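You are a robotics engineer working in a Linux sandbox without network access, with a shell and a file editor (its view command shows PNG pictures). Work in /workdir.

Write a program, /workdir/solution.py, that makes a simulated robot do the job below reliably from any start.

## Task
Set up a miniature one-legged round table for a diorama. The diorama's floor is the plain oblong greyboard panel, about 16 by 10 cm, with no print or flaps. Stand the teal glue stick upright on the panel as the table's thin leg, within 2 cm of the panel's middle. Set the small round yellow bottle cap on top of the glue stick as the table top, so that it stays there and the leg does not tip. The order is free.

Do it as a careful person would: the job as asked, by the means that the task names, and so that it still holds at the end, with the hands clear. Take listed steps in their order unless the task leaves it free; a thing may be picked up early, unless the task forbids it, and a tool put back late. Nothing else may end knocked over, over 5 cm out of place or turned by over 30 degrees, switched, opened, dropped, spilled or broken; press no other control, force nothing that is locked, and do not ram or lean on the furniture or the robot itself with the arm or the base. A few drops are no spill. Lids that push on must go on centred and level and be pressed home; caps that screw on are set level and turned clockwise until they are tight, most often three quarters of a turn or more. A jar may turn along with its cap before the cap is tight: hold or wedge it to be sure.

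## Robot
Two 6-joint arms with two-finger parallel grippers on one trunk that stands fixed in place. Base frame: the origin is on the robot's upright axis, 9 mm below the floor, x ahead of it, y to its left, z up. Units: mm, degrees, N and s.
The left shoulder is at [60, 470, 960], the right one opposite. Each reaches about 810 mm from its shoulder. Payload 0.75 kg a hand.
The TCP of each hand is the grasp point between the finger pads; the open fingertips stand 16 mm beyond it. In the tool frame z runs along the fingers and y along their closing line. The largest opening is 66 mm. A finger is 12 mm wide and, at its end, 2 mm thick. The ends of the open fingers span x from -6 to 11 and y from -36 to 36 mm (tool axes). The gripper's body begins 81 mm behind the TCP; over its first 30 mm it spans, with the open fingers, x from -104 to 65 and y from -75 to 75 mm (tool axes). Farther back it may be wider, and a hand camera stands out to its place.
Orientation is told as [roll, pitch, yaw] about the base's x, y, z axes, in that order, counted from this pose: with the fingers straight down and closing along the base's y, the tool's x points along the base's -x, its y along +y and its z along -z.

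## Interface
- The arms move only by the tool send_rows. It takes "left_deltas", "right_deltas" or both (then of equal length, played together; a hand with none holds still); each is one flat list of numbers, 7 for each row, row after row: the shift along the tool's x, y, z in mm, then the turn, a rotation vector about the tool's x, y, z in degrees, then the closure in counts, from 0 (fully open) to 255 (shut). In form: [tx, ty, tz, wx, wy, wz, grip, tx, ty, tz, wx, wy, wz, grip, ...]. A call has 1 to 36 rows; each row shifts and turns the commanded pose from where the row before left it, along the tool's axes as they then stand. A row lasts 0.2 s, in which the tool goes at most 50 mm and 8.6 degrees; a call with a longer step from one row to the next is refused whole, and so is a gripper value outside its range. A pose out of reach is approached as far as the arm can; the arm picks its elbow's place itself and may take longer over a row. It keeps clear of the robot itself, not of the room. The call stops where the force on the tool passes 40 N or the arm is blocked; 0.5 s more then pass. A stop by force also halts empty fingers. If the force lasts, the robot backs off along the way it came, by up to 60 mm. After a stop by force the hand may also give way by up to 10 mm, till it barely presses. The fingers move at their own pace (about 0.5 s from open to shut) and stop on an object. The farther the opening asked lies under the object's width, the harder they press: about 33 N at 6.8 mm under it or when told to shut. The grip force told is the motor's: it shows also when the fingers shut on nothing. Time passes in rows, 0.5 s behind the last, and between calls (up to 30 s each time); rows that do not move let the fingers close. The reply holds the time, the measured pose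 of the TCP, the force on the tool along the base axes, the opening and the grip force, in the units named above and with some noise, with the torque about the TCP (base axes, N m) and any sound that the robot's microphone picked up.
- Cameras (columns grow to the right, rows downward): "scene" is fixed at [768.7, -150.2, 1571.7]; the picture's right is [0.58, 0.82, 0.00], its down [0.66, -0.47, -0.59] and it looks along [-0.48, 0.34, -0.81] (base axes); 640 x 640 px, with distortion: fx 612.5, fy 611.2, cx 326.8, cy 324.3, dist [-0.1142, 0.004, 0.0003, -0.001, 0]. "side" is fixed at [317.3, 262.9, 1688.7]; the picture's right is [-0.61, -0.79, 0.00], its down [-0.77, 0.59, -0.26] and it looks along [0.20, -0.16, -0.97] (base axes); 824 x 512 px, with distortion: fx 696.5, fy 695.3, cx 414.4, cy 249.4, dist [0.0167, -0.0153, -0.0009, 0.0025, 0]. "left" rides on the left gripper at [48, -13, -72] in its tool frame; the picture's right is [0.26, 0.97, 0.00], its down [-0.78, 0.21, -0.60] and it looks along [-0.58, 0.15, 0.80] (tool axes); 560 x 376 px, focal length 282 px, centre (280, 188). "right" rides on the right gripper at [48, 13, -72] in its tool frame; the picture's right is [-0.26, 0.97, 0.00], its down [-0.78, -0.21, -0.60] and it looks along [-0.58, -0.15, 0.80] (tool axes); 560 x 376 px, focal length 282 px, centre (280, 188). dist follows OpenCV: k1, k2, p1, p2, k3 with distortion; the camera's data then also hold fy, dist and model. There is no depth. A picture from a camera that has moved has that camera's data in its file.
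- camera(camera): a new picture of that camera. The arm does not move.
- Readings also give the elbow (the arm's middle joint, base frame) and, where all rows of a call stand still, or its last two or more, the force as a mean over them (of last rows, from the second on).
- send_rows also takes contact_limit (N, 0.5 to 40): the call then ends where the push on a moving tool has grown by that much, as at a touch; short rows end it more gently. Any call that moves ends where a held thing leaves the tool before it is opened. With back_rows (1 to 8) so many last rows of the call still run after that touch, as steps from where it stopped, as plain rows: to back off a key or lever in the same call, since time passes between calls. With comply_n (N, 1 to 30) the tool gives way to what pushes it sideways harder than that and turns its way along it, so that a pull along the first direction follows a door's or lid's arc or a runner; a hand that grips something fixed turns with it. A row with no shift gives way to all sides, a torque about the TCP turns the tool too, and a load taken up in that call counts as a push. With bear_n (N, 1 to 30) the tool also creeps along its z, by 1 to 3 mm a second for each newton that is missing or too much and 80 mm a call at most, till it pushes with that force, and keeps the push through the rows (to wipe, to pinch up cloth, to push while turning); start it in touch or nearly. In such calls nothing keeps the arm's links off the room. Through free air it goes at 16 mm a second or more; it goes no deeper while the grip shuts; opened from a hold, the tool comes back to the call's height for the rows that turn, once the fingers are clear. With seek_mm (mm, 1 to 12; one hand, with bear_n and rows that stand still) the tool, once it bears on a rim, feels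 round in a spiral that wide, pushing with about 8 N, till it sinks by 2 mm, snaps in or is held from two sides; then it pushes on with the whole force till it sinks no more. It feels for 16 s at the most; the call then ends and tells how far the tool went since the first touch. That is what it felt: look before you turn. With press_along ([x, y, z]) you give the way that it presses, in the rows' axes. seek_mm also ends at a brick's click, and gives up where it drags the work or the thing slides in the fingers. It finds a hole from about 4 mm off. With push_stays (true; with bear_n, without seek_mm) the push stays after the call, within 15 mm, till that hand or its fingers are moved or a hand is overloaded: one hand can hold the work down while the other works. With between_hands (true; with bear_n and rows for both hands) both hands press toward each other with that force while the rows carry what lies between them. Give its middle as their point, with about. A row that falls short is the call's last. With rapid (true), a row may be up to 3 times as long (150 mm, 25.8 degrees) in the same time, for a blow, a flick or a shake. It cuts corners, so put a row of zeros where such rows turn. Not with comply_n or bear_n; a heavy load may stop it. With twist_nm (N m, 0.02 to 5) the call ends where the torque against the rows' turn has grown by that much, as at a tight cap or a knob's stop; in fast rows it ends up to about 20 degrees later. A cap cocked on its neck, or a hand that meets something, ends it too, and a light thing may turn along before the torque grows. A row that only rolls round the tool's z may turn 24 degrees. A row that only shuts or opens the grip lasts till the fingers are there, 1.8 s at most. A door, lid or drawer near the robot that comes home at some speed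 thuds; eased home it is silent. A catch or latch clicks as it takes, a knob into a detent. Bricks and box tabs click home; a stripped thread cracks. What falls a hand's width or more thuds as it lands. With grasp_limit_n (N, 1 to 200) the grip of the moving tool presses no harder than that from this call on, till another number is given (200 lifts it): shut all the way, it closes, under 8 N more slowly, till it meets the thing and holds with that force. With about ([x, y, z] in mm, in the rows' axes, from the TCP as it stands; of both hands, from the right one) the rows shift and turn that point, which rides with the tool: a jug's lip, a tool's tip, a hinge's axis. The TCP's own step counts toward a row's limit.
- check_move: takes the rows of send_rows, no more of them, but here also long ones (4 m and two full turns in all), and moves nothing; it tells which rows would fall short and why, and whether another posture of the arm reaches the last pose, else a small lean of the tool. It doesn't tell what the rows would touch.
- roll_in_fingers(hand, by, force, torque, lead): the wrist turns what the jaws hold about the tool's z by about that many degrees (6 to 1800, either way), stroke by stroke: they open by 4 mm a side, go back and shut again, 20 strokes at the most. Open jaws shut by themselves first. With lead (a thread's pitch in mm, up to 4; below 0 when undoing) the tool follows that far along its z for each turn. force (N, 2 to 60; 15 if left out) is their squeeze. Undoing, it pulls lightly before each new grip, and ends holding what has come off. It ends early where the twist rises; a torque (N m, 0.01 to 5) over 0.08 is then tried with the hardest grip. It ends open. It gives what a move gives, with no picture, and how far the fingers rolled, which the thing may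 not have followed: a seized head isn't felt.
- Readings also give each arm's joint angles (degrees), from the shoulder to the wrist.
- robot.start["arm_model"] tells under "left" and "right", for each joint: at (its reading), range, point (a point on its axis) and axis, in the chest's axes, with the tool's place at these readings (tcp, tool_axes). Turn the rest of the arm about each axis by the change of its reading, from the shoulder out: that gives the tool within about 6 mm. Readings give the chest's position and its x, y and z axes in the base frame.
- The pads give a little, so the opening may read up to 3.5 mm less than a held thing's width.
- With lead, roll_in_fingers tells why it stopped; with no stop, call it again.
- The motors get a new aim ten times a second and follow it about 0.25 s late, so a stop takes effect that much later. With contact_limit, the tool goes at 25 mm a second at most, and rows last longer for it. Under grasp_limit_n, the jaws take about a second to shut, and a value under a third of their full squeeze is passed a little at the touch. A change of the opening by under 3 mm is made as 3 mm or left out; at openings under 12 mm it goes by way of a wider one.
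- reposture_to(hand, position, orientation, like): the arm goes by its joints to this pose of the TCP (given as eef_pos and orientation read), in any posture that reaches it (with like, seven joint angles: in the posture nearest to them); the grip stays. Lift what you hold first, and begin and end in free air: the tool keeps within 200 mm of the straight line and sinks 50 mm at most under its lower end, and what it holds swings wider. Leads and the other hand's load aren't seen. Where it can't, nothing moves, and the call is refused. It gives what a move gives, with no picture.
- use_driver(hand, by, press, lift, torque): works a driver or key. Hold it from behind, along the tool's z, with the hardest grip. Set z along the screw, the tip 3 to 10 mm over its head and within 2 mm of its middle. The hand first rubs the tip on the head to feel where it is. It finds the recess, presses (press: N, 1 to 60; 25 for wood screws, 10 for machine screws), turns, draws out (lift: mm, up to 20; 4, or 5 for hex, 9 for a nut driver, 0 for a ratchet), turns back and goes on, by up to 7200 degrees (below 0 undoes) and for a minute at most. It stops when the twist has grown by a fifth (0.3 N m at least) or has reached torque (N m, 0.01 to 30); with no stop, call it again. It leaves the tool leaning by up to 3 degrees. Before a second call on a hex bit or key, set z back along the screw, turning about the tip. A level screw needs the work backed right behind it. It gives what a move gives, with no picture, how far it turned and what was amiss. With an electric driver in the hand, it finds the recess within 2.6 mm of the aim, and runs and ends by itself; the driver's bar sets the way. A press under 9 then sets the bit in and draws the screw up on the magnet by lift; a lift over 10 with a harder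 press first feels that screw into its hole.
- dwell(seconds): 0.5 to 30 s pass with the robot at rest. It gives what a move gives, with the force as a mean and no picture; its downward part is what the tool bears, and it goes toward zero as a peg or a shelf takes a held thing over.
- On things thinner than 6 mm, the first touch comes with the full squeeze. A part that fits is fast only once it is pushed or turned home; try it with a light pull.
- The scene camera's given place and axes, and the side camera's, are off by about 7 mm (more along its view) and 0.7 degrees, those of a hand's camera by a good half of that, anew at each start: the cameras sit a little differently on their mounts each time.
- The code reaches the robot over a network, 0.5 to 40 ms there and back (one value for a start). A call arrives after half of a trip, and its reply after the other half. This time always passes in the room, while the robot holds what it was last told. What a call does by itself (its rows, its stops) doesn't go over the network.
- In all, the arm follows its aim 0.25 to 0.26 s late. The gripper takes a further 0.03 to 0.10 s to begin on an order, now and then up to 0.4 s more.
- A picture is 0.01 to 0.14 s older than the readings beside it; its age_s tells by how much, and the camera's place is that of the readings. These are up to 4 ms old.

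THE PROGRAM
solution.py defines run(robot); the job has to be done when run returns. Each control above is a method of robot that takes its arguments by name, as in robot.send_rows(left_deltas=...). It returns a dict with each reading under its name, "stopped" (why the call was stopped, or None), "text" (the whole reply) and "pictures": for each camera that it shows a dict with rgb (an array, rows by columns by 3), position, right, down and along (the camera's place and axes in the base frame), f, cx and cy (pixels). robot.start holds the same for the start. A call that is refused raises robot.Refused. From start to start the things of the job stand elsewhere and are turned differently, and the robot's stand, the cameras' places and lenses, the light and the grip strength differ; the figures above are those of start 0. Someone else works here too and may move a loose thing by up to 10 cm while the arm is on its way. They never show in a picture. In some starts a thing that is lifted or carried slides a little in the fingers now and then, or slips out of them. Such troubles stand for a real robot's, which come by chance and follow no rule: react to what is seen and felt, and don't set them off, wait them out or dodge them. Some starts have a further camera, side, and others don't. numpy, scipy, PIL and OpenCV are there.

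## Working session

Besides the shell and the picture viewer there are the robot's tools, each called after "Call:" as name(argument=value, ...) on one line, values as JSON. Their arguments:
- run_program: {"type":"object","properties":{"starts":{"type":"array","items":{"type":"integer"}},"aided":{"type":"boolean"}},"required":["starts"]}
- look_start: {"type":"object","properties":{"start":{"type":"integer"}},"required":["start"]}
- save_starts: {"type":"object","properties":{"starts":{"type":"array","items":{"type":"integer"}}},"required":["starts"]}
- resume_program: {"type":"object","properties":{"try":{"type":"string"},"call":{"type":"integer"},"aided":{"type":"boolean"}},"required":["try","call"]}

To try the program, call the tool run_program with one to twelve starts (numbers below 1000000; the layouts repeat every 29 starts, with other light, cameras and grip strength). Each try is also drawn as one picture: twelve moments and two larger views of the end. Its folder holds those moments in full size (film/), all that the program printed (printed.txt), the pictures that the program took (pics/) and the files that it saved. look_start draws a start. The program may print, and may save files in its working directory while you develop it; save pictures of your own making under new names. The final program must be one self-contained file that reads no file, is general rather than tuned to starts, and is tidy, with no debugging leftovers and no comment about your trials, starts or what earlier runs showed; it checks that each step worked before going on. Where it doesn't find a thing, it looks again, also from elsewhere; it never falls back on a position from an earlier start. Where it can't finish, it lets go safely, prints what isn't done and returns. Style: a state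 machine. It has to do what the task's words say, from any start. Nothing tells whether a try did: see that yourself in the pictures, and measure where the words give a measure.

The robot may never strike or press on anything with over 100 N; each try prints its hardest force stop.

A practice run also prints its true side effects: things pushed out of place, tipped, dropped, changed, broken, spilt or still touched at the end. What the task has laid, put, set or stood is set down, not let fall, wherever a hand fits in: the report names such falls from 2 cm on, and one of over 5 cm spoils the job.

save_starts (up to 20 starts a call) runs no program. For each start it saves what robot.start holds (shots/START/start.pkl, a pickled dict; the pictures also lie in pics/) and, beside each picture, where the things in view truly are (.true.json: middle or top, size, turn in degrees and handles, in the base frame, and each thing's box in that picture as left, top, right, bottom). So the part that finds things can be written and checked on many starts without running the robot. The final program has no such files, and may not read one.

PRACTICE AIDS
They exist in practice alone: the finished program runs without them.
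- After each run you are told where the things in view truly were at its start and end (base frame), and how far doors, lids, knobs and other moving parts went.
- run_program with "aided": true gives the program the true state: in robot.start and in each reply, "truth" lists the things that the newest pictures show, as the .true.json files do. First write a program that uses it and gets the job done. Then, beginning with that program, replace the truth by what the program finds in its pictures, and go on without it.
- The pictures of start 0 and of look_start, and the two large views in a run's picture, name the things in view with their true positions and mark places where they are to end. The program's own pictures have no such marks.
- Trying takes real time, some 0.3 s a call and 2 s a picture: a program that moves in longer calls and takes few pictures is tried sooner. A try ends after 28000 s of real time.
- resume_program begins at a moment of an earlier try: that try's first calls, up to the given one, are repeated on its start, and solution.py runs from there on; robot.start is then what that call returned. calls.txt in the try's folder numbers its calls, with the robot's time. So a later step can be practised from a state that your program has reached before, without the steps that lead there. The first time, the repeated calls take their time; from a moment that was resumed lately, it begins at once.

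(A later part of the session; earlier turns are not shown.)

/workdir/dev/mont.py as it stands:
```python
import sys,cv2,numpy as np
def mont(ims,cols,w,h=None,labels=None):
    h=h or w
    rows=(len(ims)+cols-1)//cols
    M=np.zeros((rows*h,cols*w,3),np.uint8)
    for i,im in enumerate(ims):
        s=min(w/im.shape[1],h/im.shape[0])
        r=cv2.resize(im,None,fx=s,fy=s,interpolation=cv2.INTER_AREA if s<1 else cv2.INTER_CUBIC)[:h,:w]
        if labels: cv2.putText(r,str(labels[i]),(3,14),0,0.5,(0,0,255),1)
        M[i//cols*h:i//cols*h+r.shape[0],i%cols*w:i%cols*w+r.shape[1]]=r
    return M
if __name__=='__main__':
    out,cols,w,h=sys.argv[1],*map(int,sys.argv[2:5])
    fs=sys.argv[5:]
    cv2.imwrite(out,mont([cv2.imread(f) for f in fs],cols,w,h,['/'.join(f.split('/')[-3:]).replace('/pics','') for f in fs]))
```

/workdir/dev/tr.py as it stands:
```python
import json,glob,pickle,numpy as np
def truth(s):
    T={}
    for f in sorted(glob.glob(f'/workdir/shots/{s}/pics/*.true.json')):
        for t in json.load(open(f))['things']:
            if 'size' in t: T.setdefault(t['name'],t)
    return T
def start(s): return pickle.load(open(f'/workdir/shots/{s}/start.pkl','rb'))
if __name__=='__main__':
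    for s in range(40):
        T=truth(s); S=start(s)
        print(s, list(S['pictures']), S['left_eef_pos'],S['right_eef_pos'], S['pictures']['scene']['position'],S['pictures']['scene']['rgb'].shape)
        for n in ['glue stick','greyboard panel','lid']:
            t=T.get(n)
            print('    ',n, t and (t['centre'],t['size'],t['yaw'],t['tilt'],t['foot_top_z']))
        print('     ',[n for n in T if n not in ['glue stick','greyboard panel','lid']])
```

View /workdir/v/a.png

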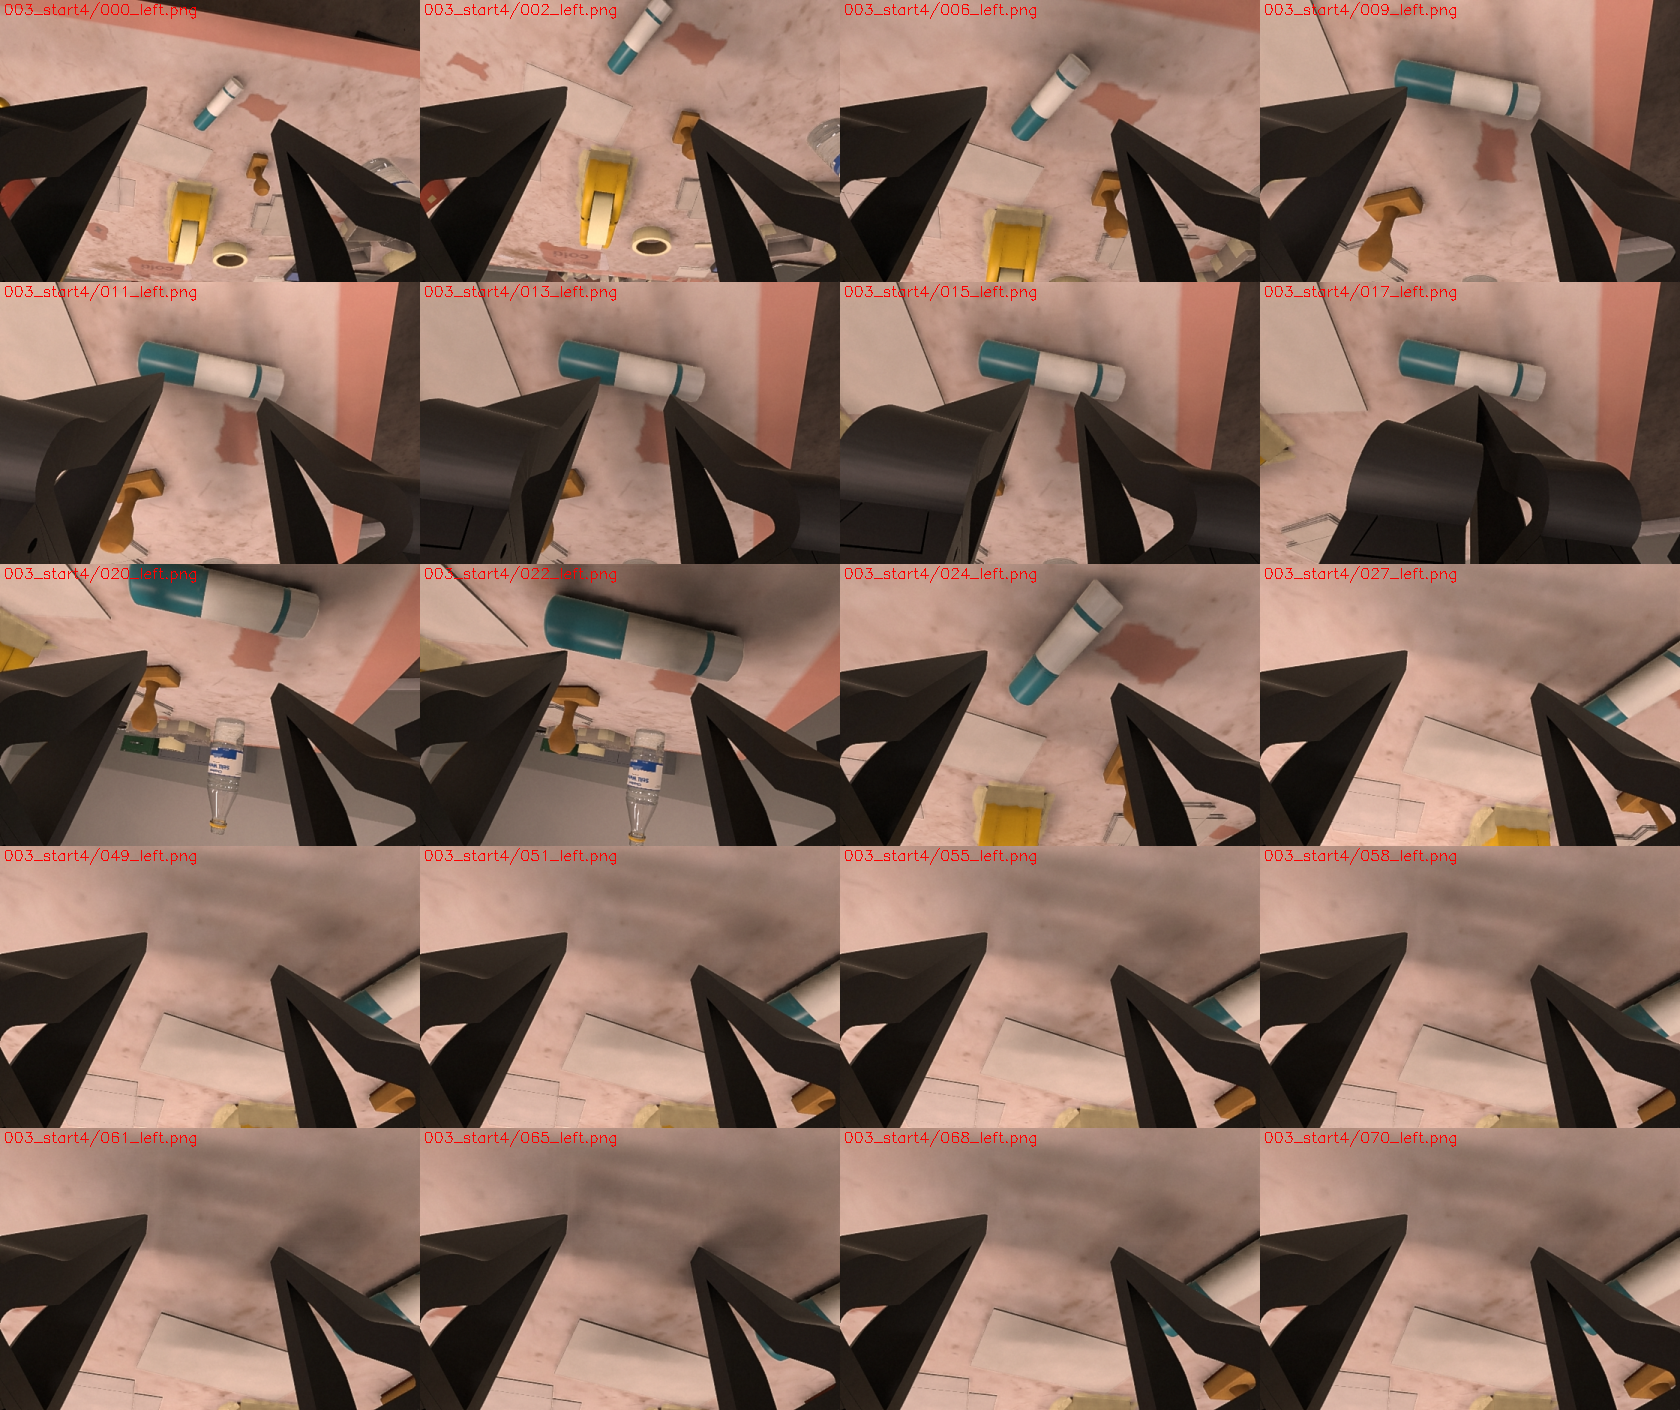

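```bash
cd /workdir; cat > dev/kin.py <<'E'
import numpy as np, pickle, time
from scipy.spatial.transform import Rotation as Rot
R0=np.diag([-1.,1,-1])
def pose(r,h):
    return np.array(r[h+'_eef_pos'],float), Rot.from_euler('xyz',r[h+'_orientation'],degrees=True).as_matrix()@R0
L1,L2,L3=305.85,300.,199.8
SH={'left':np.array([60,470,960.]),'right':np.array([60,-470,960.])}
def fk(q,h):
    A=Rot.from_euler('ZY',q[:2],degrees=True).as_matrix()
    B=Rot.from_euler('ZY',[q[0],q[1]+q[2]],degrees=True).as_matrix()
    R=B@Rot.from_euler('ZYZ',q[3:],degrees=True).as_matrix()
    return SH[h]+A[:,2]*L1+B[:,2]*L2+R[:,2]*L3,R
def ik(p,R,h):
    w=p-R[:,2]*L3-SH[h]; d=np.linalg.norm(w)
    b=np.arccos((d*d-L1*L1-L2*L2)/(2*L1*L2))
    a=np.arctan2(np.hypot(w[0],w[1]),w[2])-np.arctan2(L2*np.sin(b),L1+L2*np.cos(b))
    y=np.arctan2(w[1],w[0])
    B=Rot.from_euler('ZY',[y,a+b]).as_matrix()
    return np.degrees(np.r_[y,a,b,Rot.from_matrix(B.T@R).as_euler('ZYZ')])
E
cat dev/kin.py > solution.py; cat >> solution.py <<'E'
def run(robot):
    LOG=[]
    for h in ['left','right']:
        cmd=list(pose(robot.start,h)); qc=ik(*cmd,h)
        def go(q,tag,v=4,n=None):
            nonlocal qc
            n=n or int(max(1,np.ceil(np.abs(q-qc).max()/v)))
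            rows=[]
            for i in range(1,n+1):
                p,R=fk(qc+(q-qc)*i/n,h)
                rows+=list(cmd[1].T@(p-cmd[0]))+list(Rot.from_matrix(cmd[1].T@R).as_rotvec(degrees=True))+[0]
                cmd[:]=[p,R]
            r=robot.send_rows(**{h+'_deltas':[float(x) for x in rows]})
            qc=q.copy()
            LOG.append((h,tag,qc,ik(*pose(r,h),h),r[h+'_joint angles'],r[h+'_ft_force'],r['stopped'],r['clock'],r[h+'_ft_torque']))
            if r['stopped']: print(tag,r['stopped'])
        sg=1 if h=='left' else -1
        home=qc.copy()
        for D,tilt in ([(450,0),(570,0),(690,45)] if h=='left' else [(550,15)]):
            yaw=-sg*35
            R=Rot.from_euler('xyz',[0,-tilt,yaw],degrees=True).as_matrix()@R0
            p=SH[h]+[D*np.cos(np.radians(yaw)),D*np.sin(np.radians(yaw)),0]
            q0=ik(p,R,h); go(q0,'to',v=3)
            for i in range(3): go(q0,'wait',n=3)
            for s,n in [(1,7),(-1,12),(1,12)]:
                for i in range(n): go(qc+s*np.array([.3,.3,-.3,.5,.5,.5]),f'step{s}')
                for i in range(2): go(qc,'wait',n=5)
        go(home+[sg*50,0,0,0,0,0],'home',v=3)
    pickle.dump(LOG,open('log.pkl','wb'))
E
```

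```text
(no output)
```

Call:
run_program(starts=[5], aided=true)

```text
start 5: the program ran to its end; ended at 166 s after 166 calls; force stops 0; side effects: long cover is still touched; picture: runs/004_start5/film.png
truly, at the start (base frame, mm): glue stick middle [436.0, 98.0, 820.0], turned 60.0 degrees; greyboard panel middle [569.0, 17.0, 810.0], turned 50.0 degrees; lid middle [402.0, -197.0, 815.0], turned 86.0 degrees; lot stamp middle [493.0, 248.0, 846.0], turned 176.0 degrees; blank wall middle [660.0, -148.0, 809.0], turned to 0.0 degrees (shut 0.0, open 90.0); grey cord middle [602.0, -426.0, 811.0]; water bottle middle [460.0, 459.0, 915.0], turned 170.0 degrees; blank wall middle [713.0, -224.0, 809.0], turned to 0.0 degrees (shut 0.0, open 90.0); greyboard blank middle [725.0, -159.0, 809.0], turned 80.0 degrees; blank wall middle [736.0, -94.0, 809.0], turned to 0.0 degrees (shut 0.0, open 90.0); tape dispenser middle [743.0, -336.0, 856.0], turned 2.0 degrees; blank wall middle [790.0, -170.0, 809.0], turned to 0.0 degrees (shut 0.0, open 90.0)
truly, at the end (base frame, mm): glue stick middle [436.0, 98.0, 820.0], turned 60.0 degrees; greyboard panel middle [569.0, 17.0, 810.0], turned 50.0 degrees; lid middle [402.0, -197.0, 815.0], turned 86.0 degrees; water bottle middle [460.0, 459.0, 915.0], turned 170.0 degrees; long lilac cover middle [514.0, -674.0, 925.0], turned 128.0 degrees; long lilac cover middle [513.0, -672.0, 918.0], turned 128.0 degrees; long lilac cover middle [515.0, -675.0, 930.0], turned 128.0 degrees; long lilac cover middle [513.0, -666.0, 903.0], turned 128.0 degrees; long lilac cover middle [515.0, -673.0, 922.0], turned 128.0 degrees; long lilac cover middle [516.0, -677.0, 937.0], turned 128.0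 degrees; long lilac cover middle [515.0, -675.0, 927.0], turned 128.0 degrees; long lilac cover middle [517.0, -679.0, 944.0], turned 128.0 degrees; long lilac cover middle [513.0, -666.0, 901.0], turned 128.0 degrees; long lilac cover middle [514.0, -672.0, 915.0], turned 128.0 degrees; long lilac cover middle [514.0, -669.0, 908.0], turned 129.0 degrees; long lilac cover middle [511.0, -671.0, 910.0], turned 128.0 degrees
truly, parts that move: blank wall turns from 0 (shut) to 90 (open) degrees: 0 at the start, 0 to 0 on the way, 0 at the end; blank wall turns from 0 (shut) to 90 (open) degrees: 0 at the start, 0 to 0 on the way, 0 at the end; blank wall turns from 0 (shut) to 90 (open) degrees: 0 at the start, 0 to 0 on the way, 0 at the end; blank wall turns from 0 (shut) to 90 (open) degrees: 0 at the start, 0 to 0 on the way, 0 at the end; blank wall turns from 0 (shut) to 90 (open) degrees: 0 at the start, 0 to 0 on the way, 0 at the end; blank wall turns from 0 (shut) to 90 (open) degrees: 0 at the start, 0 to 0 on the way, 0 at the end; blank wall turns from 0 (shut) to 90 (open) degrees: 0 at the start, 0 to 0 on the way, 0 at the end; blank wall turns from 0 (shut) to 90 (open) degrees: 0 at the start, 0 to 0 on the way, 0 at the end
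```

```bash
cd /workdir; ls runs; python3 -c "import matplotlib; print(matplotlib.__version__)"; cat > dev/fr.py <<'E'
import pickle,numpy as np,glob,cv2,sys
L=pickle.load(open(sorted(glob.glob('runs/*/log.pkl'))[-1],'rb'))
im=np.full((900,1400,3),255,np.uint8)
E=np.array([l[3]-l[2] for l in L]); F=np.array([np.linalg.norm(l[5]) for l in L])
for j in range(7):
    y0=64+j*128; sc=25 if j<6 else 1.5
    v=E[:,j] if j<6 else F
    for k in (-2,-1,0,1,2): cv2.line(im,(0,y0-k*25),(1400,y0-k*25),(220,220,220) if k else (120,120,120))
    pts=np.c_[np.arange(len(v))*1400/len(v),y0-v*sc].astype(int)
    cv2.polylines(im,[pts],False,(200,0,0))
    for p,l in zip(pts,L): cv2.circle(im,tuple(map(int,p)),2,{'wait':(0,0,0),'step1':(0,160,0),'step-1':(0,0,255)}.get(l[1],(255,0,255)),-1)
cv2.imwrite('v/a.png',im)
np.set_printoptions(precision=2,suppress=True)
for l in L:
    if l[1] in('to','home'): print(l[0],l[2],l[3],l[4],l[6])
E
python3 dev/fr.py
```

```text
003_start4
004_start5
left [-35.    30.81  71.29  -0.    77.9    0.  ] [-35.02  29.81  71.54  -0.31  78.06  -0.06] [35.0, 18.6, 0.0, 82.7, 0.3, 78.1, 0.0] None
left [-35.    66.25   8.95  -0.   104.8   -0.  ] [-34.78  65.78   9.89   0.   104.63   0.32] [34.8, 54.6, 0.0, 21.0, 0.0, 104.7, -0.3] None
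left [-35.    55.04  41.47  -0.    38.5    0.  ] [-34.67  57.53  40.56  -0.29  39.61   0.09] [34.7, 46.3, 0.0, 51.7, 0.3, 39.7, -0.1] None
left [ -1.07  23.7   62.34   0.    94.6  -50.97] [ -0.62  26.05  61.34  -0.6   94.55 -50.24] [0.6, 14.8, 0.0, 72.6, 0.7, 94.6, 50.2] None
right [35.   41.01 56.24  0.   67.76 -0.  ] [35.22 40.87 55.96  0.1  68.57  0.37] [35.3, 29.6, 0.0, 67.2, 0.0, 68.6, 0.4] None
right [-7.51 26.81 73.12 -0.04 80.92 42.4 ] [-7.8  28.22 73.    1.12 80.47 41.29] [-7.8, 17.0, 0.0, 84.3, 1.1, 80.5, 41.3] NoneTraceback (most recent call last):
  File "<string>", line 1, in <module>
    import matplotlib; print(matplotlib.__version__)
    ^^^^^^^^^^^^^^^^^
ModuleNotFoundError: No module named 'matplotlib'
```

View /workdir/v/a.png

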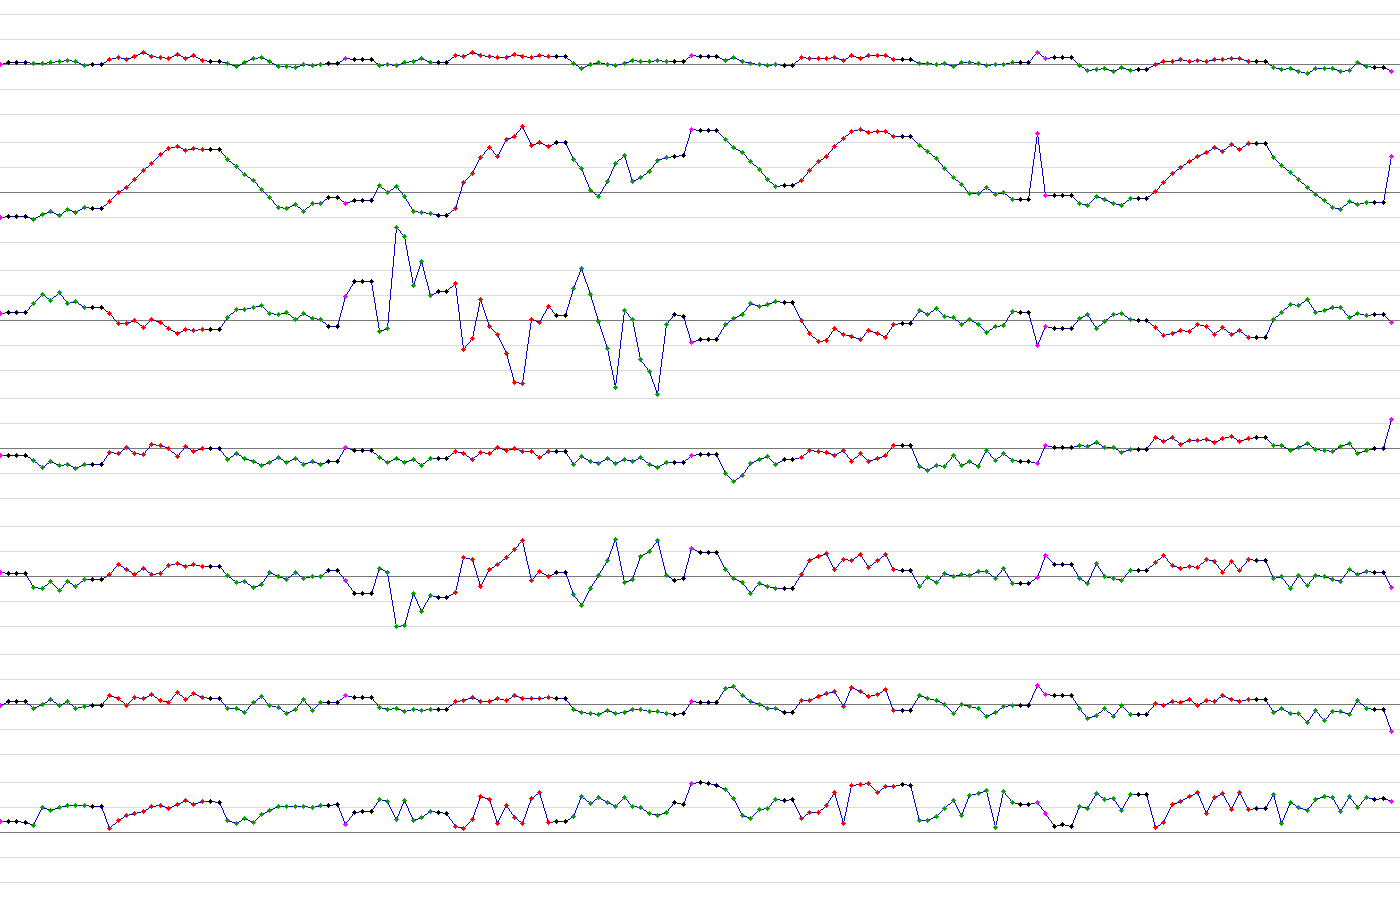

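```bash
cd /workdir
cat > dev/o1.py <<'E'
import sys; sys.path.insert(0,'dev')
from tr import *; from mont import mont
import cv2
def proj(c,P):
    X=(P-c['position'])@np.array([c['right'],c['down'],c['along']]).T
    z=np.maximum(X[...,2],1); x=X[...,0]/z;y=X[...,1]/z
    k1,k2,p1,p2,k3=c.get('dist',[0]*5); r2=np.minimum(x*x+y*y,1.5); g=1+r2*(k1+r2*k2)
    return (c['f']*(x*g+2*p1*x*y+p2*(r2+2*x*x))+c['cx']).astype('f4'),(c.get('fy',c['f'])*(y*g+p1*(r2+2*y*y)+2*p2*x*y)+c['cy']).astype('f4')
ims=[]
for s in [4,24,28]:
    S=start(s);z=truth(s)['lid']['foot_top_z'][0]
    X,Y=np.mgrid[300:900:1.5,-350:400:1.5]
    for n in ['scene','side','left','right']:
        c=S['pictures'][n]
        g=np.log(cv2.GaussianBlur(c['rgb'].astype('f4').mean(2),(0,0),.6)+5)
        o=cv2.remap(g,*proj(c,np.dstack([X,Y,X*0+z])),cv2.INTER_LINEAR)
        b=cv2.GaussianBlur(o,(0,0),1)-cv2.GaussianBlur(o,(0,0),4)
        ims.append(cv2.cvtColor((128+120*np.tanh(b/.025)).astype('u1'),cv2.COLOR_GRAY2BGR))
cv2.imwrite('v/a.png',mont(ims,4,400,320))
E
python3 dev/o1.py
```

```text
(no output)
```

View /workdir/v/a.png

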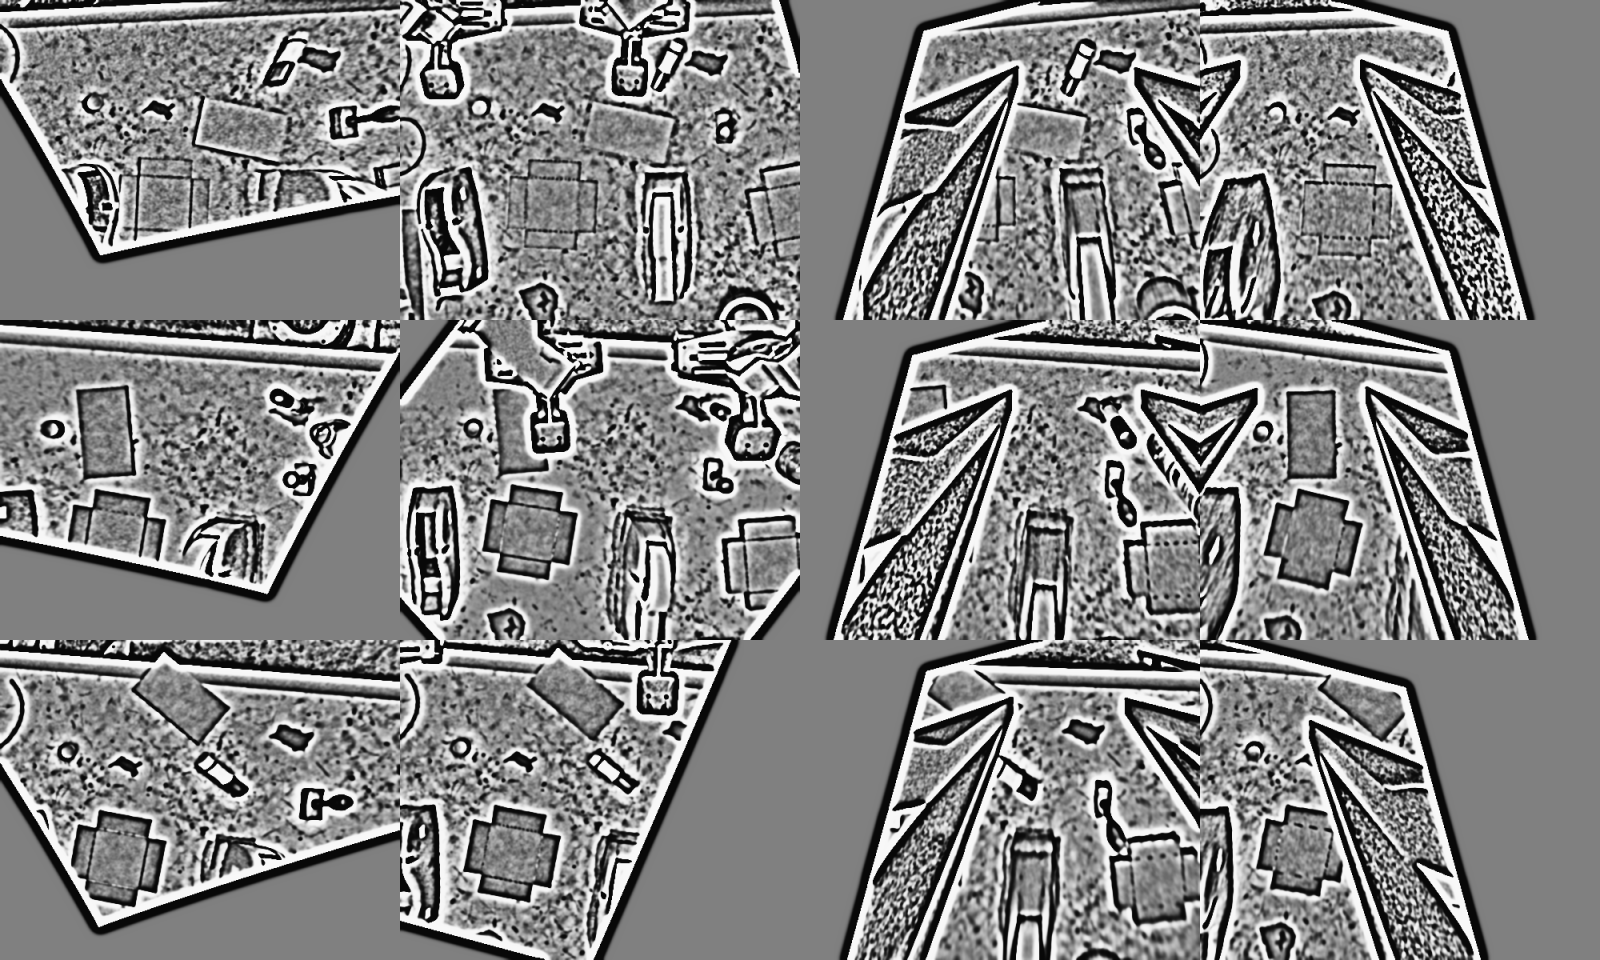

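```bash
cd /workdir; cat > dev/p0_head.py <<'E'
"""Stand the glue stick on the greyboard panel and set the bottle cap on top of it.

The arms' readings are some degrees off, so every hand picture is tied to the other
pictures by the speckle of the bench top; that gives the hand's true pose.  The things
are measured in the same pictures, and a state machine (class Job) does the work.

Units are mm and degrees.  A pose is a 4 x 4 matrix in the base frame.
"""
import itertools
from dataclasses import dataclass, replace

import cv2
import numpy as np
from scipy import ndimage
from scipy.optimize import least_squares
from scipy.spatial.transform import Rotation

UP = np.array([0.0, 0.0, 1.0])
FINGERS_DOWN = np.diag([-1.0, 1.0, -1.0])
FULL_GAP = 66.0
TIP_BEYOND_TCP = 16.0


class Setback(Exception):
    """A step did not work out; the job has to look again."""


# ------------------------------------------------------------------ geometry

def unit(vector):
    vector = np.asarray(vector, float)
    return vector / np.maximum(np.linalg.norm(vector, axis=-1, keepdims=True), 1e-9)


def length(vector):
    return float(np.linalg.norm(vector))


def heading(degrees):
    """The level unit vector at this angle from the base's x axis."""
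    return np.array([np.cos(np.radians(degrees)), np.sin(np.radians(degrees)), 0.0])


def bearing(vector):
    return float(np.degrees(np.arctan2(vector[1], vector[0])))


def turn(rotation_vector):
    return cv2.Rodrigues(np.radians(np.asarray(rotation_vector, float)))[0]


def turn_of(matrix):
    return Rotation.from_matrix(matrix[:3, :3]).as_rotvec(degrees=True)


def make_pose(position, axes):
    pose = np.eye(4)
    pose[:3, :3], pose[:3, 3] = axes, position
    return pose


def inverse(pose):
    return make_pose(-pose[:3, :3].T @ pose[:3, 3], pose[:3, :3].T)


def carry(pose, points):
    """Points given in the pose's own frame, in the outer frame."""
    return np.asarray(points, float) @ pose[:3, :3].T + pose[:3, 3]


def shifted(pose, shift):
    return make_pose(pose[:3, 3] + shift, pose[:3, :3])


def hand_axes(yaw, lean=0.0, side_lean=0.0):
    """Tool axes with the fingers leaning from straight down toward the heading yaw."""
    return turn([0, 0, yaw]) @ turn([side_lean, 0, 0]) @ turn([0, -lean, 0]) @ FINGERS_DOWN


def between(first, last, step, step_angle):
    """Poses on the straight way from first (left out) to last."""
    shift = last[:3, 3] - first[:3, 3]
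    swing = turn_of(last[:3, :3] @ first[:3, :3].T)
    count = int(np.ceil(max(length(shift) / step, length(swing) / step_angle, 1)))
    return [make_pose(first[:3, 3] + part * shift, turn(part * swing) @ first[:3, :3])
            for part in np.arange(1, count + 1) / count]


E
cat > dev/p1_arm.py <<'E'
# ------------------------------------------------------------------ the arms

class Kinematics:
    """One arm's joints: waist, shoulder, elbow, forearm roll, wrist pitch, wrist roll."""

    def __init__(self, model, chest):
        points = np.array(model["point"], float)
        shoulder, elbow, wrist = points[1], points[3], points[5]
        self.shoulder = shoulder + chest
        self.upper, self.fore = length(elbow - shoulder), length(wrist - elbow)
        self.hand = length(model["tcp"] - wrist)
        bend = np.degrees(np.arccos(unit(elbow - shoulder) @ unit(wrist - elbow)))
        crook = model["at"][3] - bend
        ranges = np.delete(np.array(model["range"], float), 2, axis=0)
        self.low, self.high = ranges.T + [0, crook, -crook, 0, 0, 0]

    def links(self, joints):
        """The places of the elbow and the wrist, and the forearm's axes."""
        waist = turn([0, 0, joints[0]])
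        forearm = waist @ turn([0, joints[1] + joints[2], 0])
        elbow = self.shoulder + self.upper * (waist @ turn([0, joints[1], 0]))[:, 2]
        return elbow, elbow + self.fore * forearm[:, 2], forearm

    def pose(self, joints):
        _, wrist, forearm = self.links(joints)
        axes = forearm @ turn([0, 0, joints[3]]) @ turn([0, joints[4], 0]) @ turn([0, 0, joints[5]])
        return make_pose(wrist + self.hand * axes[:, 2], axes)

    def joints(self, pose):
        """The elbow-up joints for a pose; the elbow comes out straight if it is too far."""
        wrist = pose[:3, 3] - self.hand * pose[:3, 2] - self.shoulder
        cosine = (wrist @ wrist - self.upper ** 2 - self.fore ** 2) / (2 * self.upper * self.fore)
        bend = np.arccos(np.clip(cosine, -1, 1))
        lift = np.arctan2(length(wrist[:2]), wrist[2]) - np.arctan2(
            self.fore * np.sin(bend), self.upper + self.fore * np.cos(bend))
        waist = bearing(wrist)
        rest = (turn([0, 0, waist]) @ turn([0, np.degrees(lift + bend), 0])).T @ pose[:3, :3]
        return np.array([waist, *np.degrees([
            lift, bend, np.arctan2(rest[1, 2], rest[0, 2]),
            np.arccos(np.clip(rest[2, 2], -1, 1)), np.arctan2(rest[2, 1], -rest[2, 0])])])

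    def spare(self, joints):
        """Degrees left to the nearest joint limit, straight elbow or straight wrist."""
        return min((joints - self.low).min(), (self.high - joints).min(),
                   joints[2] - 15.0, joints[4] - 8.0)


class Arm:
    """Moves one hand to true poses, leading each joint by what its friction holds back."""

    LEAD_FORWARD = (0.15, 0.55, 0.35, 0.25, 0.2, 0.3)
    LEAD_BACK = (-0.15, -1.9, -0.3, -0.25, -0.5, -0.3)
    ROWS_PER_CALL = 36

    def __init__(self, robot, side):
        self.robot, self.side = robot, side
        self.kinematics = Kinematics(robot.start["arm_model"][side], robot.start["chest position"])
        self.take_readings(robot.start)
        self.commanded = self.read_pose
        self.error = np.eye(4)          # the true tool pose in the frame of the read one
        self.leads = np.array([self.LEAD_BACK, self.LEAD_FORWARD])
        self.way = np.full(6, 0.5)      # per joint: 0 last driven back, 1 forward
        self.leads -= self.lead()
        self.closure = 0.0

    def take_readings(self, reply):
        axes = Rotation.from_euler("xyz", reply[self.side + "_orientation"], degrees=True)
        self.read_pose = make_pose(reply[self.side + "_eef_pos"], axes.as_matrix() @ FINGERS_DOWN)
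        self.joints = self.kinematics.joints(self.read_pose)
        self.gap = reply[self.side + "_finger_gap"]

    @property
    def pose(self):
        return self.read_pose @ self.error

    def lead(self):
        return self.leads[0] + self.way * (self.leads[1] - self.leads[0])

    def joints_for(self, pose):
        return self.kinematics.joints(pose @ inverse(self.error))

    def send(self, poses, **options):
        """Play commanded poses, one a row."""
        for first in range(0, len(poses), self.ROWS_PER_CALL):
            rows = []
            for pose in poses[first:first + self.ROWS_PER_CALL]:
                step = inverse(self.commanded) @ pose
                rows += [*step[:3, 3], *turn_of(step), self.closure]
                self.commanded = pose
            deltas = {self.side + "_deltas": [float(value) for value in rows]}
            reply = self.robot.send_rows(**deltas, **options)
            self.take_readings(reply)
            self.reply = reply  #DBG
            if reply["stopped"]:
                self.commanded = self.read_pose
                raise Setback(reply["stopped"])

    def follow(self, path):
        """Go through a list of joint sets, one a row, and learn from where the arm ends up."""
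        start = last = self.joints
        poses = [self.commanded]
        for joints in path:
            if self.kinematics.spare(joints) < -6:
                raise Setback("the way is out of the %s arm's reach" % self.side)
            self.way = np.clip(self.way + (joints - last) / 0.15, 0, 1)
            poses += between(poses[-1], self.kinematics.pose(joints + self.lead()), 48, 8.3)
            last = joints
        self.send(poses[1:])
        missing = np.clip(last - self.joints, -0.8, 0.8) * (np.abs(last - start) > 0.1)
        self.leads += 0.7 * missing * np.array([1 - self.way, self.way])

    def move(self, *goals, step=20.0):
        """Go in straight lines through true poses, step mm a row."""
        poses = [self.pose]
        for goal in goals:
            poses += between(poses[-1], goal, step, 5.0)
        self.follow([self.joints_for(pose) for pose in poses[1:]])
        dbg('   move', self.side, goals[-1][:3, 3], 'miss', self.pose[:3, 3] - goals[-1][:3, 3], turn_of(self.pose @ inverse(goals[-1])), 'F', np.linalg.norm(self.reply[self.side + '_ft_force']))  #DBG

    def set_gap(self, gap, force=200.0, rows=3):
        self.closure = 255.0 * (1 - min(gap, FULL_GAP) / FULL_GAP)
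        self.send([self.commanded] * rows, grasp_limit_n=force)


E
cat > dev/dbg.py <<'E'
def dbg(*a):  #DBG
    print(*[np.round(x, 1).tolist() if isinstance(x, (np.ndarray, float, np.floating)) else x for x in a])  #DBG
E
cat dev/p0_head.py dev/dbg.py dev/p1_arm.py > solution.py; cat >> solution.py <<'E'
def run(robot):
    import pickle
    def T(n):
        tr=robot.camera(camera='scene')['truth']
        return [[t for t in tr if t['name']==k][0] for k in n]
    L=Arm(robot,'left'); A=Arm(robot,'right')
    L.move(make_pose([300,300,1100],hand_axes(0)))
    s,c=T(['glue stick','lid']); z0=c['foot_top_z'][0]
    C=np.array(c['centre']); S=np.array(s['centre']); top=s['foot_top_z'][1]
    ax=lambda p:hand_axes(bearing(p-A.kinematics.shoulder),20)
    LOG=[robot.start]
    def pic(): LOG.append({**A.reply,**robot.camera(camera='right')})
    for h in (200,120,60,30,15,8):
        A.move(make_pose(C+[0,0,h],ax(C)),step=20 if h>20 else 4); pic()
    A.set_gap(0,10,6); dbg('gap',A.gap); pic()
    A.move(make_pose(C+[0,0,120],ax(C))); pic()
    for off in (0,3,5,8):
        s,c=T(['glue stick','lid']); S=np.array(s['centre'])
        g=make_pose([S[0],S[1],top+40],ax(S)); A.move(g); pic()
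        for h in (20,12,6,2,-2,-5,-8):
            s,c=T(['glue stick','lid'])
            dbg(off,h,'cap',np.array(c['centre'])-[S[0],S[1],top],c['tilt'],'stick',np.array(s['centre'])-S,s['tilt'],'cap-tcp',c['centre']-A.pose[:3,3])
            if h==-8 and c['centre'][2]-top>5: break
            A.move(make_pose(A.pose[:3,3]+[S[0]+off,S[1],top+6.5+h]-c['centre'],ax(S)),step=3)
        pic()
        A.set_gap(45); here=A.pose
        s,c=T(['glue stick','lid']); pic()
        dbg('RELEASED',off,'cap',np.array(c['centre'])-[S[0],S[1],top],c['tilt'],'stick',np.array(s['centre'])-S,s['tilt'])
        if off==8: A.move(shifted(here,[0,0,40]),step=5); break
        A.set_gap(0,10,6); dbg('gap',A.gap)
        A.move(shifted(here,[0,0,40]),step=5)
    pickle.dump(LOG,open('log.pkl','wb'))
E
```

```text
(no output)
```

Call:
run_program(starts=[21], aided=true)

```text
start 21: the program crashed; ended at 78 s after 99 calls; force stops 1, the hardest at 40 N; side effects: glue stick is still touched; water bottle/cap is still touched; picture: runs/005_start21/film.png
truly, at the start (base frame, mm): glue stick middle [525.0, -64.0, 850.0], turned -127.0 degrees; greyboard panel middle [522.0, -172.0, 806.0], turned 94.0 degrees; lid middle [454.0, -336.0, 812.0], turned 85.0 degrees; lot stamp middle [555.0, 106.0, 843.0], turned 175.0 degrees; grey cord middle [477.0, -447.0, 807.0]; blank wall middle [596.0, -154.0, 806.0], turned to 0.0 degrees (shut 0.0, open 90.0); water bottle middle [559.0, 302.0, 912.0], turned 36.0 degrees; long lilac cover middle [443.0, -687.0, 957.0], turned 127.0 degrees; long lilac cover middle [441.0, -682.0, 940.0], turned 127.0 degrees; tape roll middle [708.0, 41.0, 877.0], turned to 0.0 degrees (shut 0.0, open 360.0); long lilac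 cover middle [442.0, -685.0, 950.0], turned 127.0 degrees; long lilac cover middle [442.0, -687.0, 952.0], turned 127.0 degrees; long lilac cover middle [440.0, -680.0, 933.0], turned 127.0 degrees; long lilac cover middle [445.0, -696.0, 984.0], turned 127.0 degrees; long lilac cover middle [443.0, -691.0, 967.0], turned 127.0 degrees; long lilac cover middle [441.0, -691.0, 964.0], turned 128.0 degrees
truly, at the end (base frame, mm): glue stick middle [529.0, -59.0, 851.0], turned -127.0 degrees; greyboard panel middle [522.0, -172.0, 806.0], turned 94.0 degrees; lid middle [535.0, -58.0, 932.0], turned 97.0 degrees; blank wall middle [596.0, -154.0, 806.0], turned to 0.0 degrees (shut 0.0, open 90.0); blank wall middle [674.0, -102.0, 806.0], turned to 0.0 degrees (shut 0.0, open 90.0); lot stamp middle [555.0, 106.0, 843.0], turned 175.0 degrees; greyboard blank middle [661.0, -167.0, 806.0], turned 79.0 degrees; tape roll middle [708.0, 41.0, 877.0], turned to 0.0 degrees (shut 0.0, open 360.0); blank wall middle [648.0, -232.0, 806.0], turned to 0.0 degrees (shut 0.0, open 90.0); tape dispenser middle [740.0, 37.0, 852.0], turned -7.0 degrees; blank wall middle [725.0, -180.0, 806.0], turned to 0.0 degrees (shut 0.0, open 90.0); tape strip end middle [788.0, 31.0, 888.0], turned -7.0 degrees; tape strip middle [818.0, 27.0, 888.0], turned -7.0 degrees; tape dispenser middle [675.0, -345.0, 852.0], turned 1.0 degrees; water bottle middle [559.0, 302.0, 912.0], turned 36.0 degrees; blank wall middle [735.0, 212.0, 806.0], turned to 0.0 degrees (shut 0.0, open 90.0)
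truly, parts that move: blank wall turns from 0 (shut) to 90 (open) degrees: 0 at the start, 0 to 0 on the way, 0 at the end; tape roll turns from 0 (shut) to 360 (open) degrees: 0 at the start, 0 to 0 on the way, 0 at the end; blank wall turns from 0 (shut) to 90 (open) degrees: 0 at the start, 0 to 0 on the way, 0 at the end; blank wall turns from 0 (shut) to 90 (open) degrees: 0 at the start, 0 to 0 on the way, 0 at the end; blank wall turns from 0 (shut) to 90 (open) degrees: 0 at the start, 0 to 0 on the way, 0 at the end; blank wall turns from 0 (shut) to 90 (open) degrees: 0 at the start, 0 to 0 on the way, 0 at the end; blank wall turns from 0 (shut) to 90 (open) degrees: 0 at the start, 0 to 0 on the way, 0 at the end
8, 10.3]
   move right [526.2, -65.8, 893.2] miss [0.4, -1.8, -3.6] [-0.3, 0.2, -0.1] F 22.5
5 -2 cap [5.0, -1.0, 5.0] 20 stick [0.0, 0.0, 0.0] 1 cap-tcp [3.4, 2.6, 10.4]
   move right [526.6, -66.6, 889.1] miss [-0.2, -0.8, 0.4] [-0.3, 0.1, 0.0] F 15.3
5 -5 cap [5.0, -1.0, 4.0] 20 stick [0.0, 0.0, 0.0] 1 cap-tcp [3.6, 2.4, 9.5]
   move right [526.4, -66.4, 887.0] miss [0.9, 0.9, 1.0] [0.1, -0.4, 0.2] F 8.6
5 -8 cap [6.0, 1.0, 3.0] 24 stick [1.0, 0.0, 0.0] 1 cap-tcp [3.7, 2.5, 10.0]
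   move right [526.3, -66.5, 883.5] miss [0.2, 2.8, 2.3] [0.5, -0.3, -0.0] F 13.7
RELEASED 5 cap [4.0, 1.0, 1.0] 30 stick [0.0, 0.0, 0.0] 0
gap 26.6
   move right [525.0, -65.5, 919.2] miss [-0.1, -0.8, -0.3] [-0.1, 0.1, 0.1] F 8.8
   move right [525.0, -64.0, 935.0] miss [0.7, -0.7, 1.9] [0.2, -0.1, 0.0] F 8.1
8 20 cap [6.0, 2.0, 62.0] 29 stick [0.0, 0.0, 0.0] 0 cap-tcp [5.3, 2.7, 20.1]
   move right [527.7, -66.7, 901.4] miss [0.7, 2.6, 9.9] [1.0, -1.0, -0.1] F 22.6
8 12 cap [8.0, 3.0, 37.0] 28 stick [2.0, 2.0, 1.0] 3 cap-tcp [4.6, 3.1, 20.7]
   move right [528.4, -67.1, 892.8] miss [1.1, 4.6, 18.3] [1.5, -1.5, -0.0] F 29.9
8 6 cap [9.0, 4.0, 37.0] 27 stick [2.0, 3.0, 1.0] 4 cap-tcp [4.5, 2.5, 20.9]
   move right [528.5, -66.5, 886.6] miss [0.9, 4.6, 24.2] [1.7, -1.6, 0.3] F 27.6
8 2 cap [9.0, 5.0, 36.0] 27 stick [3.0, 4.0, 1.0] 4 cap-tcp [4.6, 2.9, 20.2]
   move right [528.4, -66.9, 883.3] miss [2.9, 6.2, 27.4] [2.5, -1.9, -0.2] F 33.5
8 -2 cap [11.0, 6.0, 36.0] 27 stick [4.0, 5.0, 1.0] 5 cap-tcp [4.7, 2.7, 20.3]
Traceback (most recent call last):
  File "solution.py", line 238, in run
    A.move(make_pose(A.pose[:3,3]+[S[0]+off,S[1],top+6.5+h]-c['centre'],ax(S)),step=3)
    ~~~~~~^^^^^^^^^^^^^^^^^^^^^^^^^^^^^^^^^^^^^^^^^^^^^^^^^^^^^^^^^^^^^^^^^^^^^^^^^^^^
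  File "solution.py", line 207, in move
    self.follow([self.joints_for(pose) for pose in poses[1:]])
    ~~~~~~~~~~~^^^^^^^^^^^^^^^^^^^^^^^^^^^^^^^^^^^^^^^^^^^^^^^
  File "solution.py", line 198, in follow
    self.send(poses[1:])
    ~~~~~~~~~^^^^^^^^^^^
  File "solution.py", line 186, in send
    raise Setback(reply["stopped"])
<run_path>.Setback: stopped in row 7 (right hand): the force on the tool passed its limit at 40 N (the readings are from after the stop); the commanded pose is now the measured one
```

```bash
cd /workdir; head -50 runs/*_start21/printed.txt
```

```text
   move left [300.0, 300.0, 1100.0] miss [-1.3, 2.9, 3.2] [-0.5, -0.5, -0.2] F 16.4
   move right [454.0, -336.0, 1012.0] miss [0.9, -0.4, -4.2] [-0.3, 0.5, 0.1] F 7.7
   move right [454.0, -336.0, 932.0] miss [1.1, -1.9, -1.0] [0.2, 0.5, -0.2] F 6.2
   move right [454.0, -336.0, 872.0] miss [-0.6, -0.7, -0.3] [-0.0, -0.0, -0.3] F 5.8
   move right [454.0, -336.0, 842.0] miss [-0.4, 0.2, 0.9] [0.2, -0.1, 0.1] F 6.7
   move right [454.0, -336.0, 827.0] miss [0.3, 1.6, -1.0] [0.2, 0.1, 0.0] F 7.3
   move right [454.0, -336.0, 820.0] miss [0.0, 1.2, 3.5] [0.2, -0.0, 0.0] F 11.3
gap 31.4
   move right [454.0, -336.0, 932.0] miss [-2.0, 0.0, -3.2] [-0.2, 0.1, -0.1] F 9.3
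   move right [525.0, -64.0, 935.0] miss [-1.3, -2.4, -5.2] [-1.1, 0.7, -0.3] F 27.0
0 20 cap [-3.0, -3.0, 24.0] 1 stick [0.0, 0.0, 0.0] 0 cap-tcp [-1.7, -0.6, -10.8]
   move right [526.7, -63.4, 932.3] miss [2.5, 2.6, -0.1] [0.2, -0.1, 0.4] F 27.3
0 12 cap [2.0, 2.0, 27.0] 1 stick [0.0, 0.0, 0.0] 0 cap-tcp [-2.2, -1.2, -10.2]
   move right [527.2, -62.8, 923.7] miss [3.9, 0.9, 0.7] [0.1, -0.6, -0.5] F 21.0
0 6 cap [4.0, 1.0, 19.0] 1 stick [0.0, 0.0, 0.0] 0 cap-tcp [-2.1, -1.1, -10.4]
   move right [527.1, -62.9, 917.9] miss [1.4, -0.7, -3.9] [-0.2, -0.0, -0.2] F 25.9
0 2 cap [2.0, 0.0, 8.0] 1 stick [0.0, 0.0, 0.0] 0 cap-tcp [-1.5, -0.4, -11.0]
   move right [526.5, -63.6, 914.5] miss [1.3, -0.4, -2.8] [-0.3, 0.0, -0.2] F 30.1
0 -2 cap [1.0, -1.0, 7.0] 1 stick [0.0, 0.0, 0.0] 0 cap-tcp [-1.8, -1.0, -9.7]
   move right [526.8, -63.0, 909.2] miss [0.0, 0.3, 2.6] [0.5, -0.3, 0.1] F 27.7
0 -5 cap [0.0, 1.0, 7.0] 1 stick [-1.0, 1.0, 0.0] 1 cap-tcp [-1.8, -0.3, -9.8]
   move right [526.8, -63.7, 906.3] miss [0.6, -0.5, 5.6] [-0.0, -0.5, -0.0] F 10.6
0 -8 cap [1.0, -1.0, 6.0] 1 stick [-1.0, 0.0, 0.0] 0 cap-tcp [-1.4, -0.8, -10.9]
RELEASED 0 cap [-2.0, 1.0, -3.0] 0 stick [0.0, 0.0, 0.0] 0
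gap 31.1
   move right [525.6, -65.7, 940.8] miss [-0.7, -0.6, -8.6] [-0.7, 0.8, -0.0] F 8.4
   move right [525.0, -64.0, 935.0] miss [-1.3, -0.9, -2.7] [-0.3, 0.4, -0.1] F 32.0
3 20 cap [-1.0, 0.0, 31.0] 1 stick [0.0, 0.0, 0.0] 0 cap-tcp [0.3, 0.9, -6.3]
   move right [527.7, -64.9, 927.8] miss [-2.4, -0.3, -15.6] [-1.1, 1.6, -0.1] F 25.9
3 12 cap [1.0, 0.0, 11.0] 1 stick [0.0, 0.0, 0.0] 0 cap-tcp [0.7, 1.2, -6.2]
   move right [527.3, -65.2, 919.7] miss [2.7, 0.9, -0.5] [0.1, -0.2, 0.4] F 32.4
3 6 cap [6.0, 1.0, 18.0] 2 stick [0.0, 0.0, 0.0] 0 cap-tcp [1.0, 1.3, -6.2]
   move right [527.0, -65.3, 913.7] miss [1.7, -0.1, 1.5] [0.2, -0.4, -0.3] F 31.1
3 2 cap [4.0, -1.0, 14.0] 2 stick [0.0, 0.0, 0.0] 0 cap-tcp [0.3, 0.4, -6.2]
   move right [527.7, -64.4, 909.7] miss [-1.1, 0.1, -1.8] [0.0, -0.0, -0.2] F 20.9
3 -2 cap [2.0, 1.0, 6.0] 2 stick [-1.0, 1.0, 0.0] 0 cap-tcp [0.4, 1.3, -6.9]
   move right [527.6, -65.3, 906.4] miss [-0.4, 2.1, 0.4] [0.5, 0.0, -0.1] F 8.8
3 -5 cap [3.0, 2.0, 6.0] 5 stick [-1.0, 1.0, 0.0] 1 cap-tcp [0.8, 1.2, -5.8]
   move right [527.2, -65.2, 902.3] miss [0.2, 1.0, 2.8] [0.1, -0.3, 0.1] F 18.2
3 -8 cap [3.0, 1.0, 5.0] 10 stick [0.0, 0.0, 0.0] 0 cap-tcp [0.6, 1.2, -5.1]
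   move right [527.4, -65.2, 898.6] miss [-0.4, 0.5, 2.6] [0.3, -0.1, -0.0] F 16.3
RELEASED 3 cap [2.0, 0.0, 0.0] 22 stick [0.0, 0.0, 0.0] 0
gap 28.9
   move right [525.6, -66.7, 928.9] miss [1.1, -0.8, 2.4] [-0.1, -0.2, 0.0] F 9.0
   move right [525.0, -64.0, 935.0] miss [-0.1, -2.5, -1.0] [-0.4, 0.3, -0.0] F 31.9
5 20 cap [3.0, 0.0, 49.0] 20 stick [0.0, 0.0, 0.0] 0 cap-tcp [3.1, 2.5, 10.0]
   move right [526.9, -66.5, 911.5] miss [-0.1, -1.9, -10.8] [-0.9, 0.8, -0.1] F 7.4
5 12 cap [5.0, -2.0, 15.0] 20 stick [1.0, -1.0, 0.0] 2 cap-tcp [3.2, 2.4, 9.3]
   move right [526.8, -66.4, 904.2] miss [-0.6, -1.2, -3.1] [-0.2, 0.4, 0.4] F 29.1
5 6 cap [5.0, -1.0, 16.0] 20 stick [0.0, 0.0, 0.0] 1 cap-tcp [3.8, 2.6, 9.9]
```

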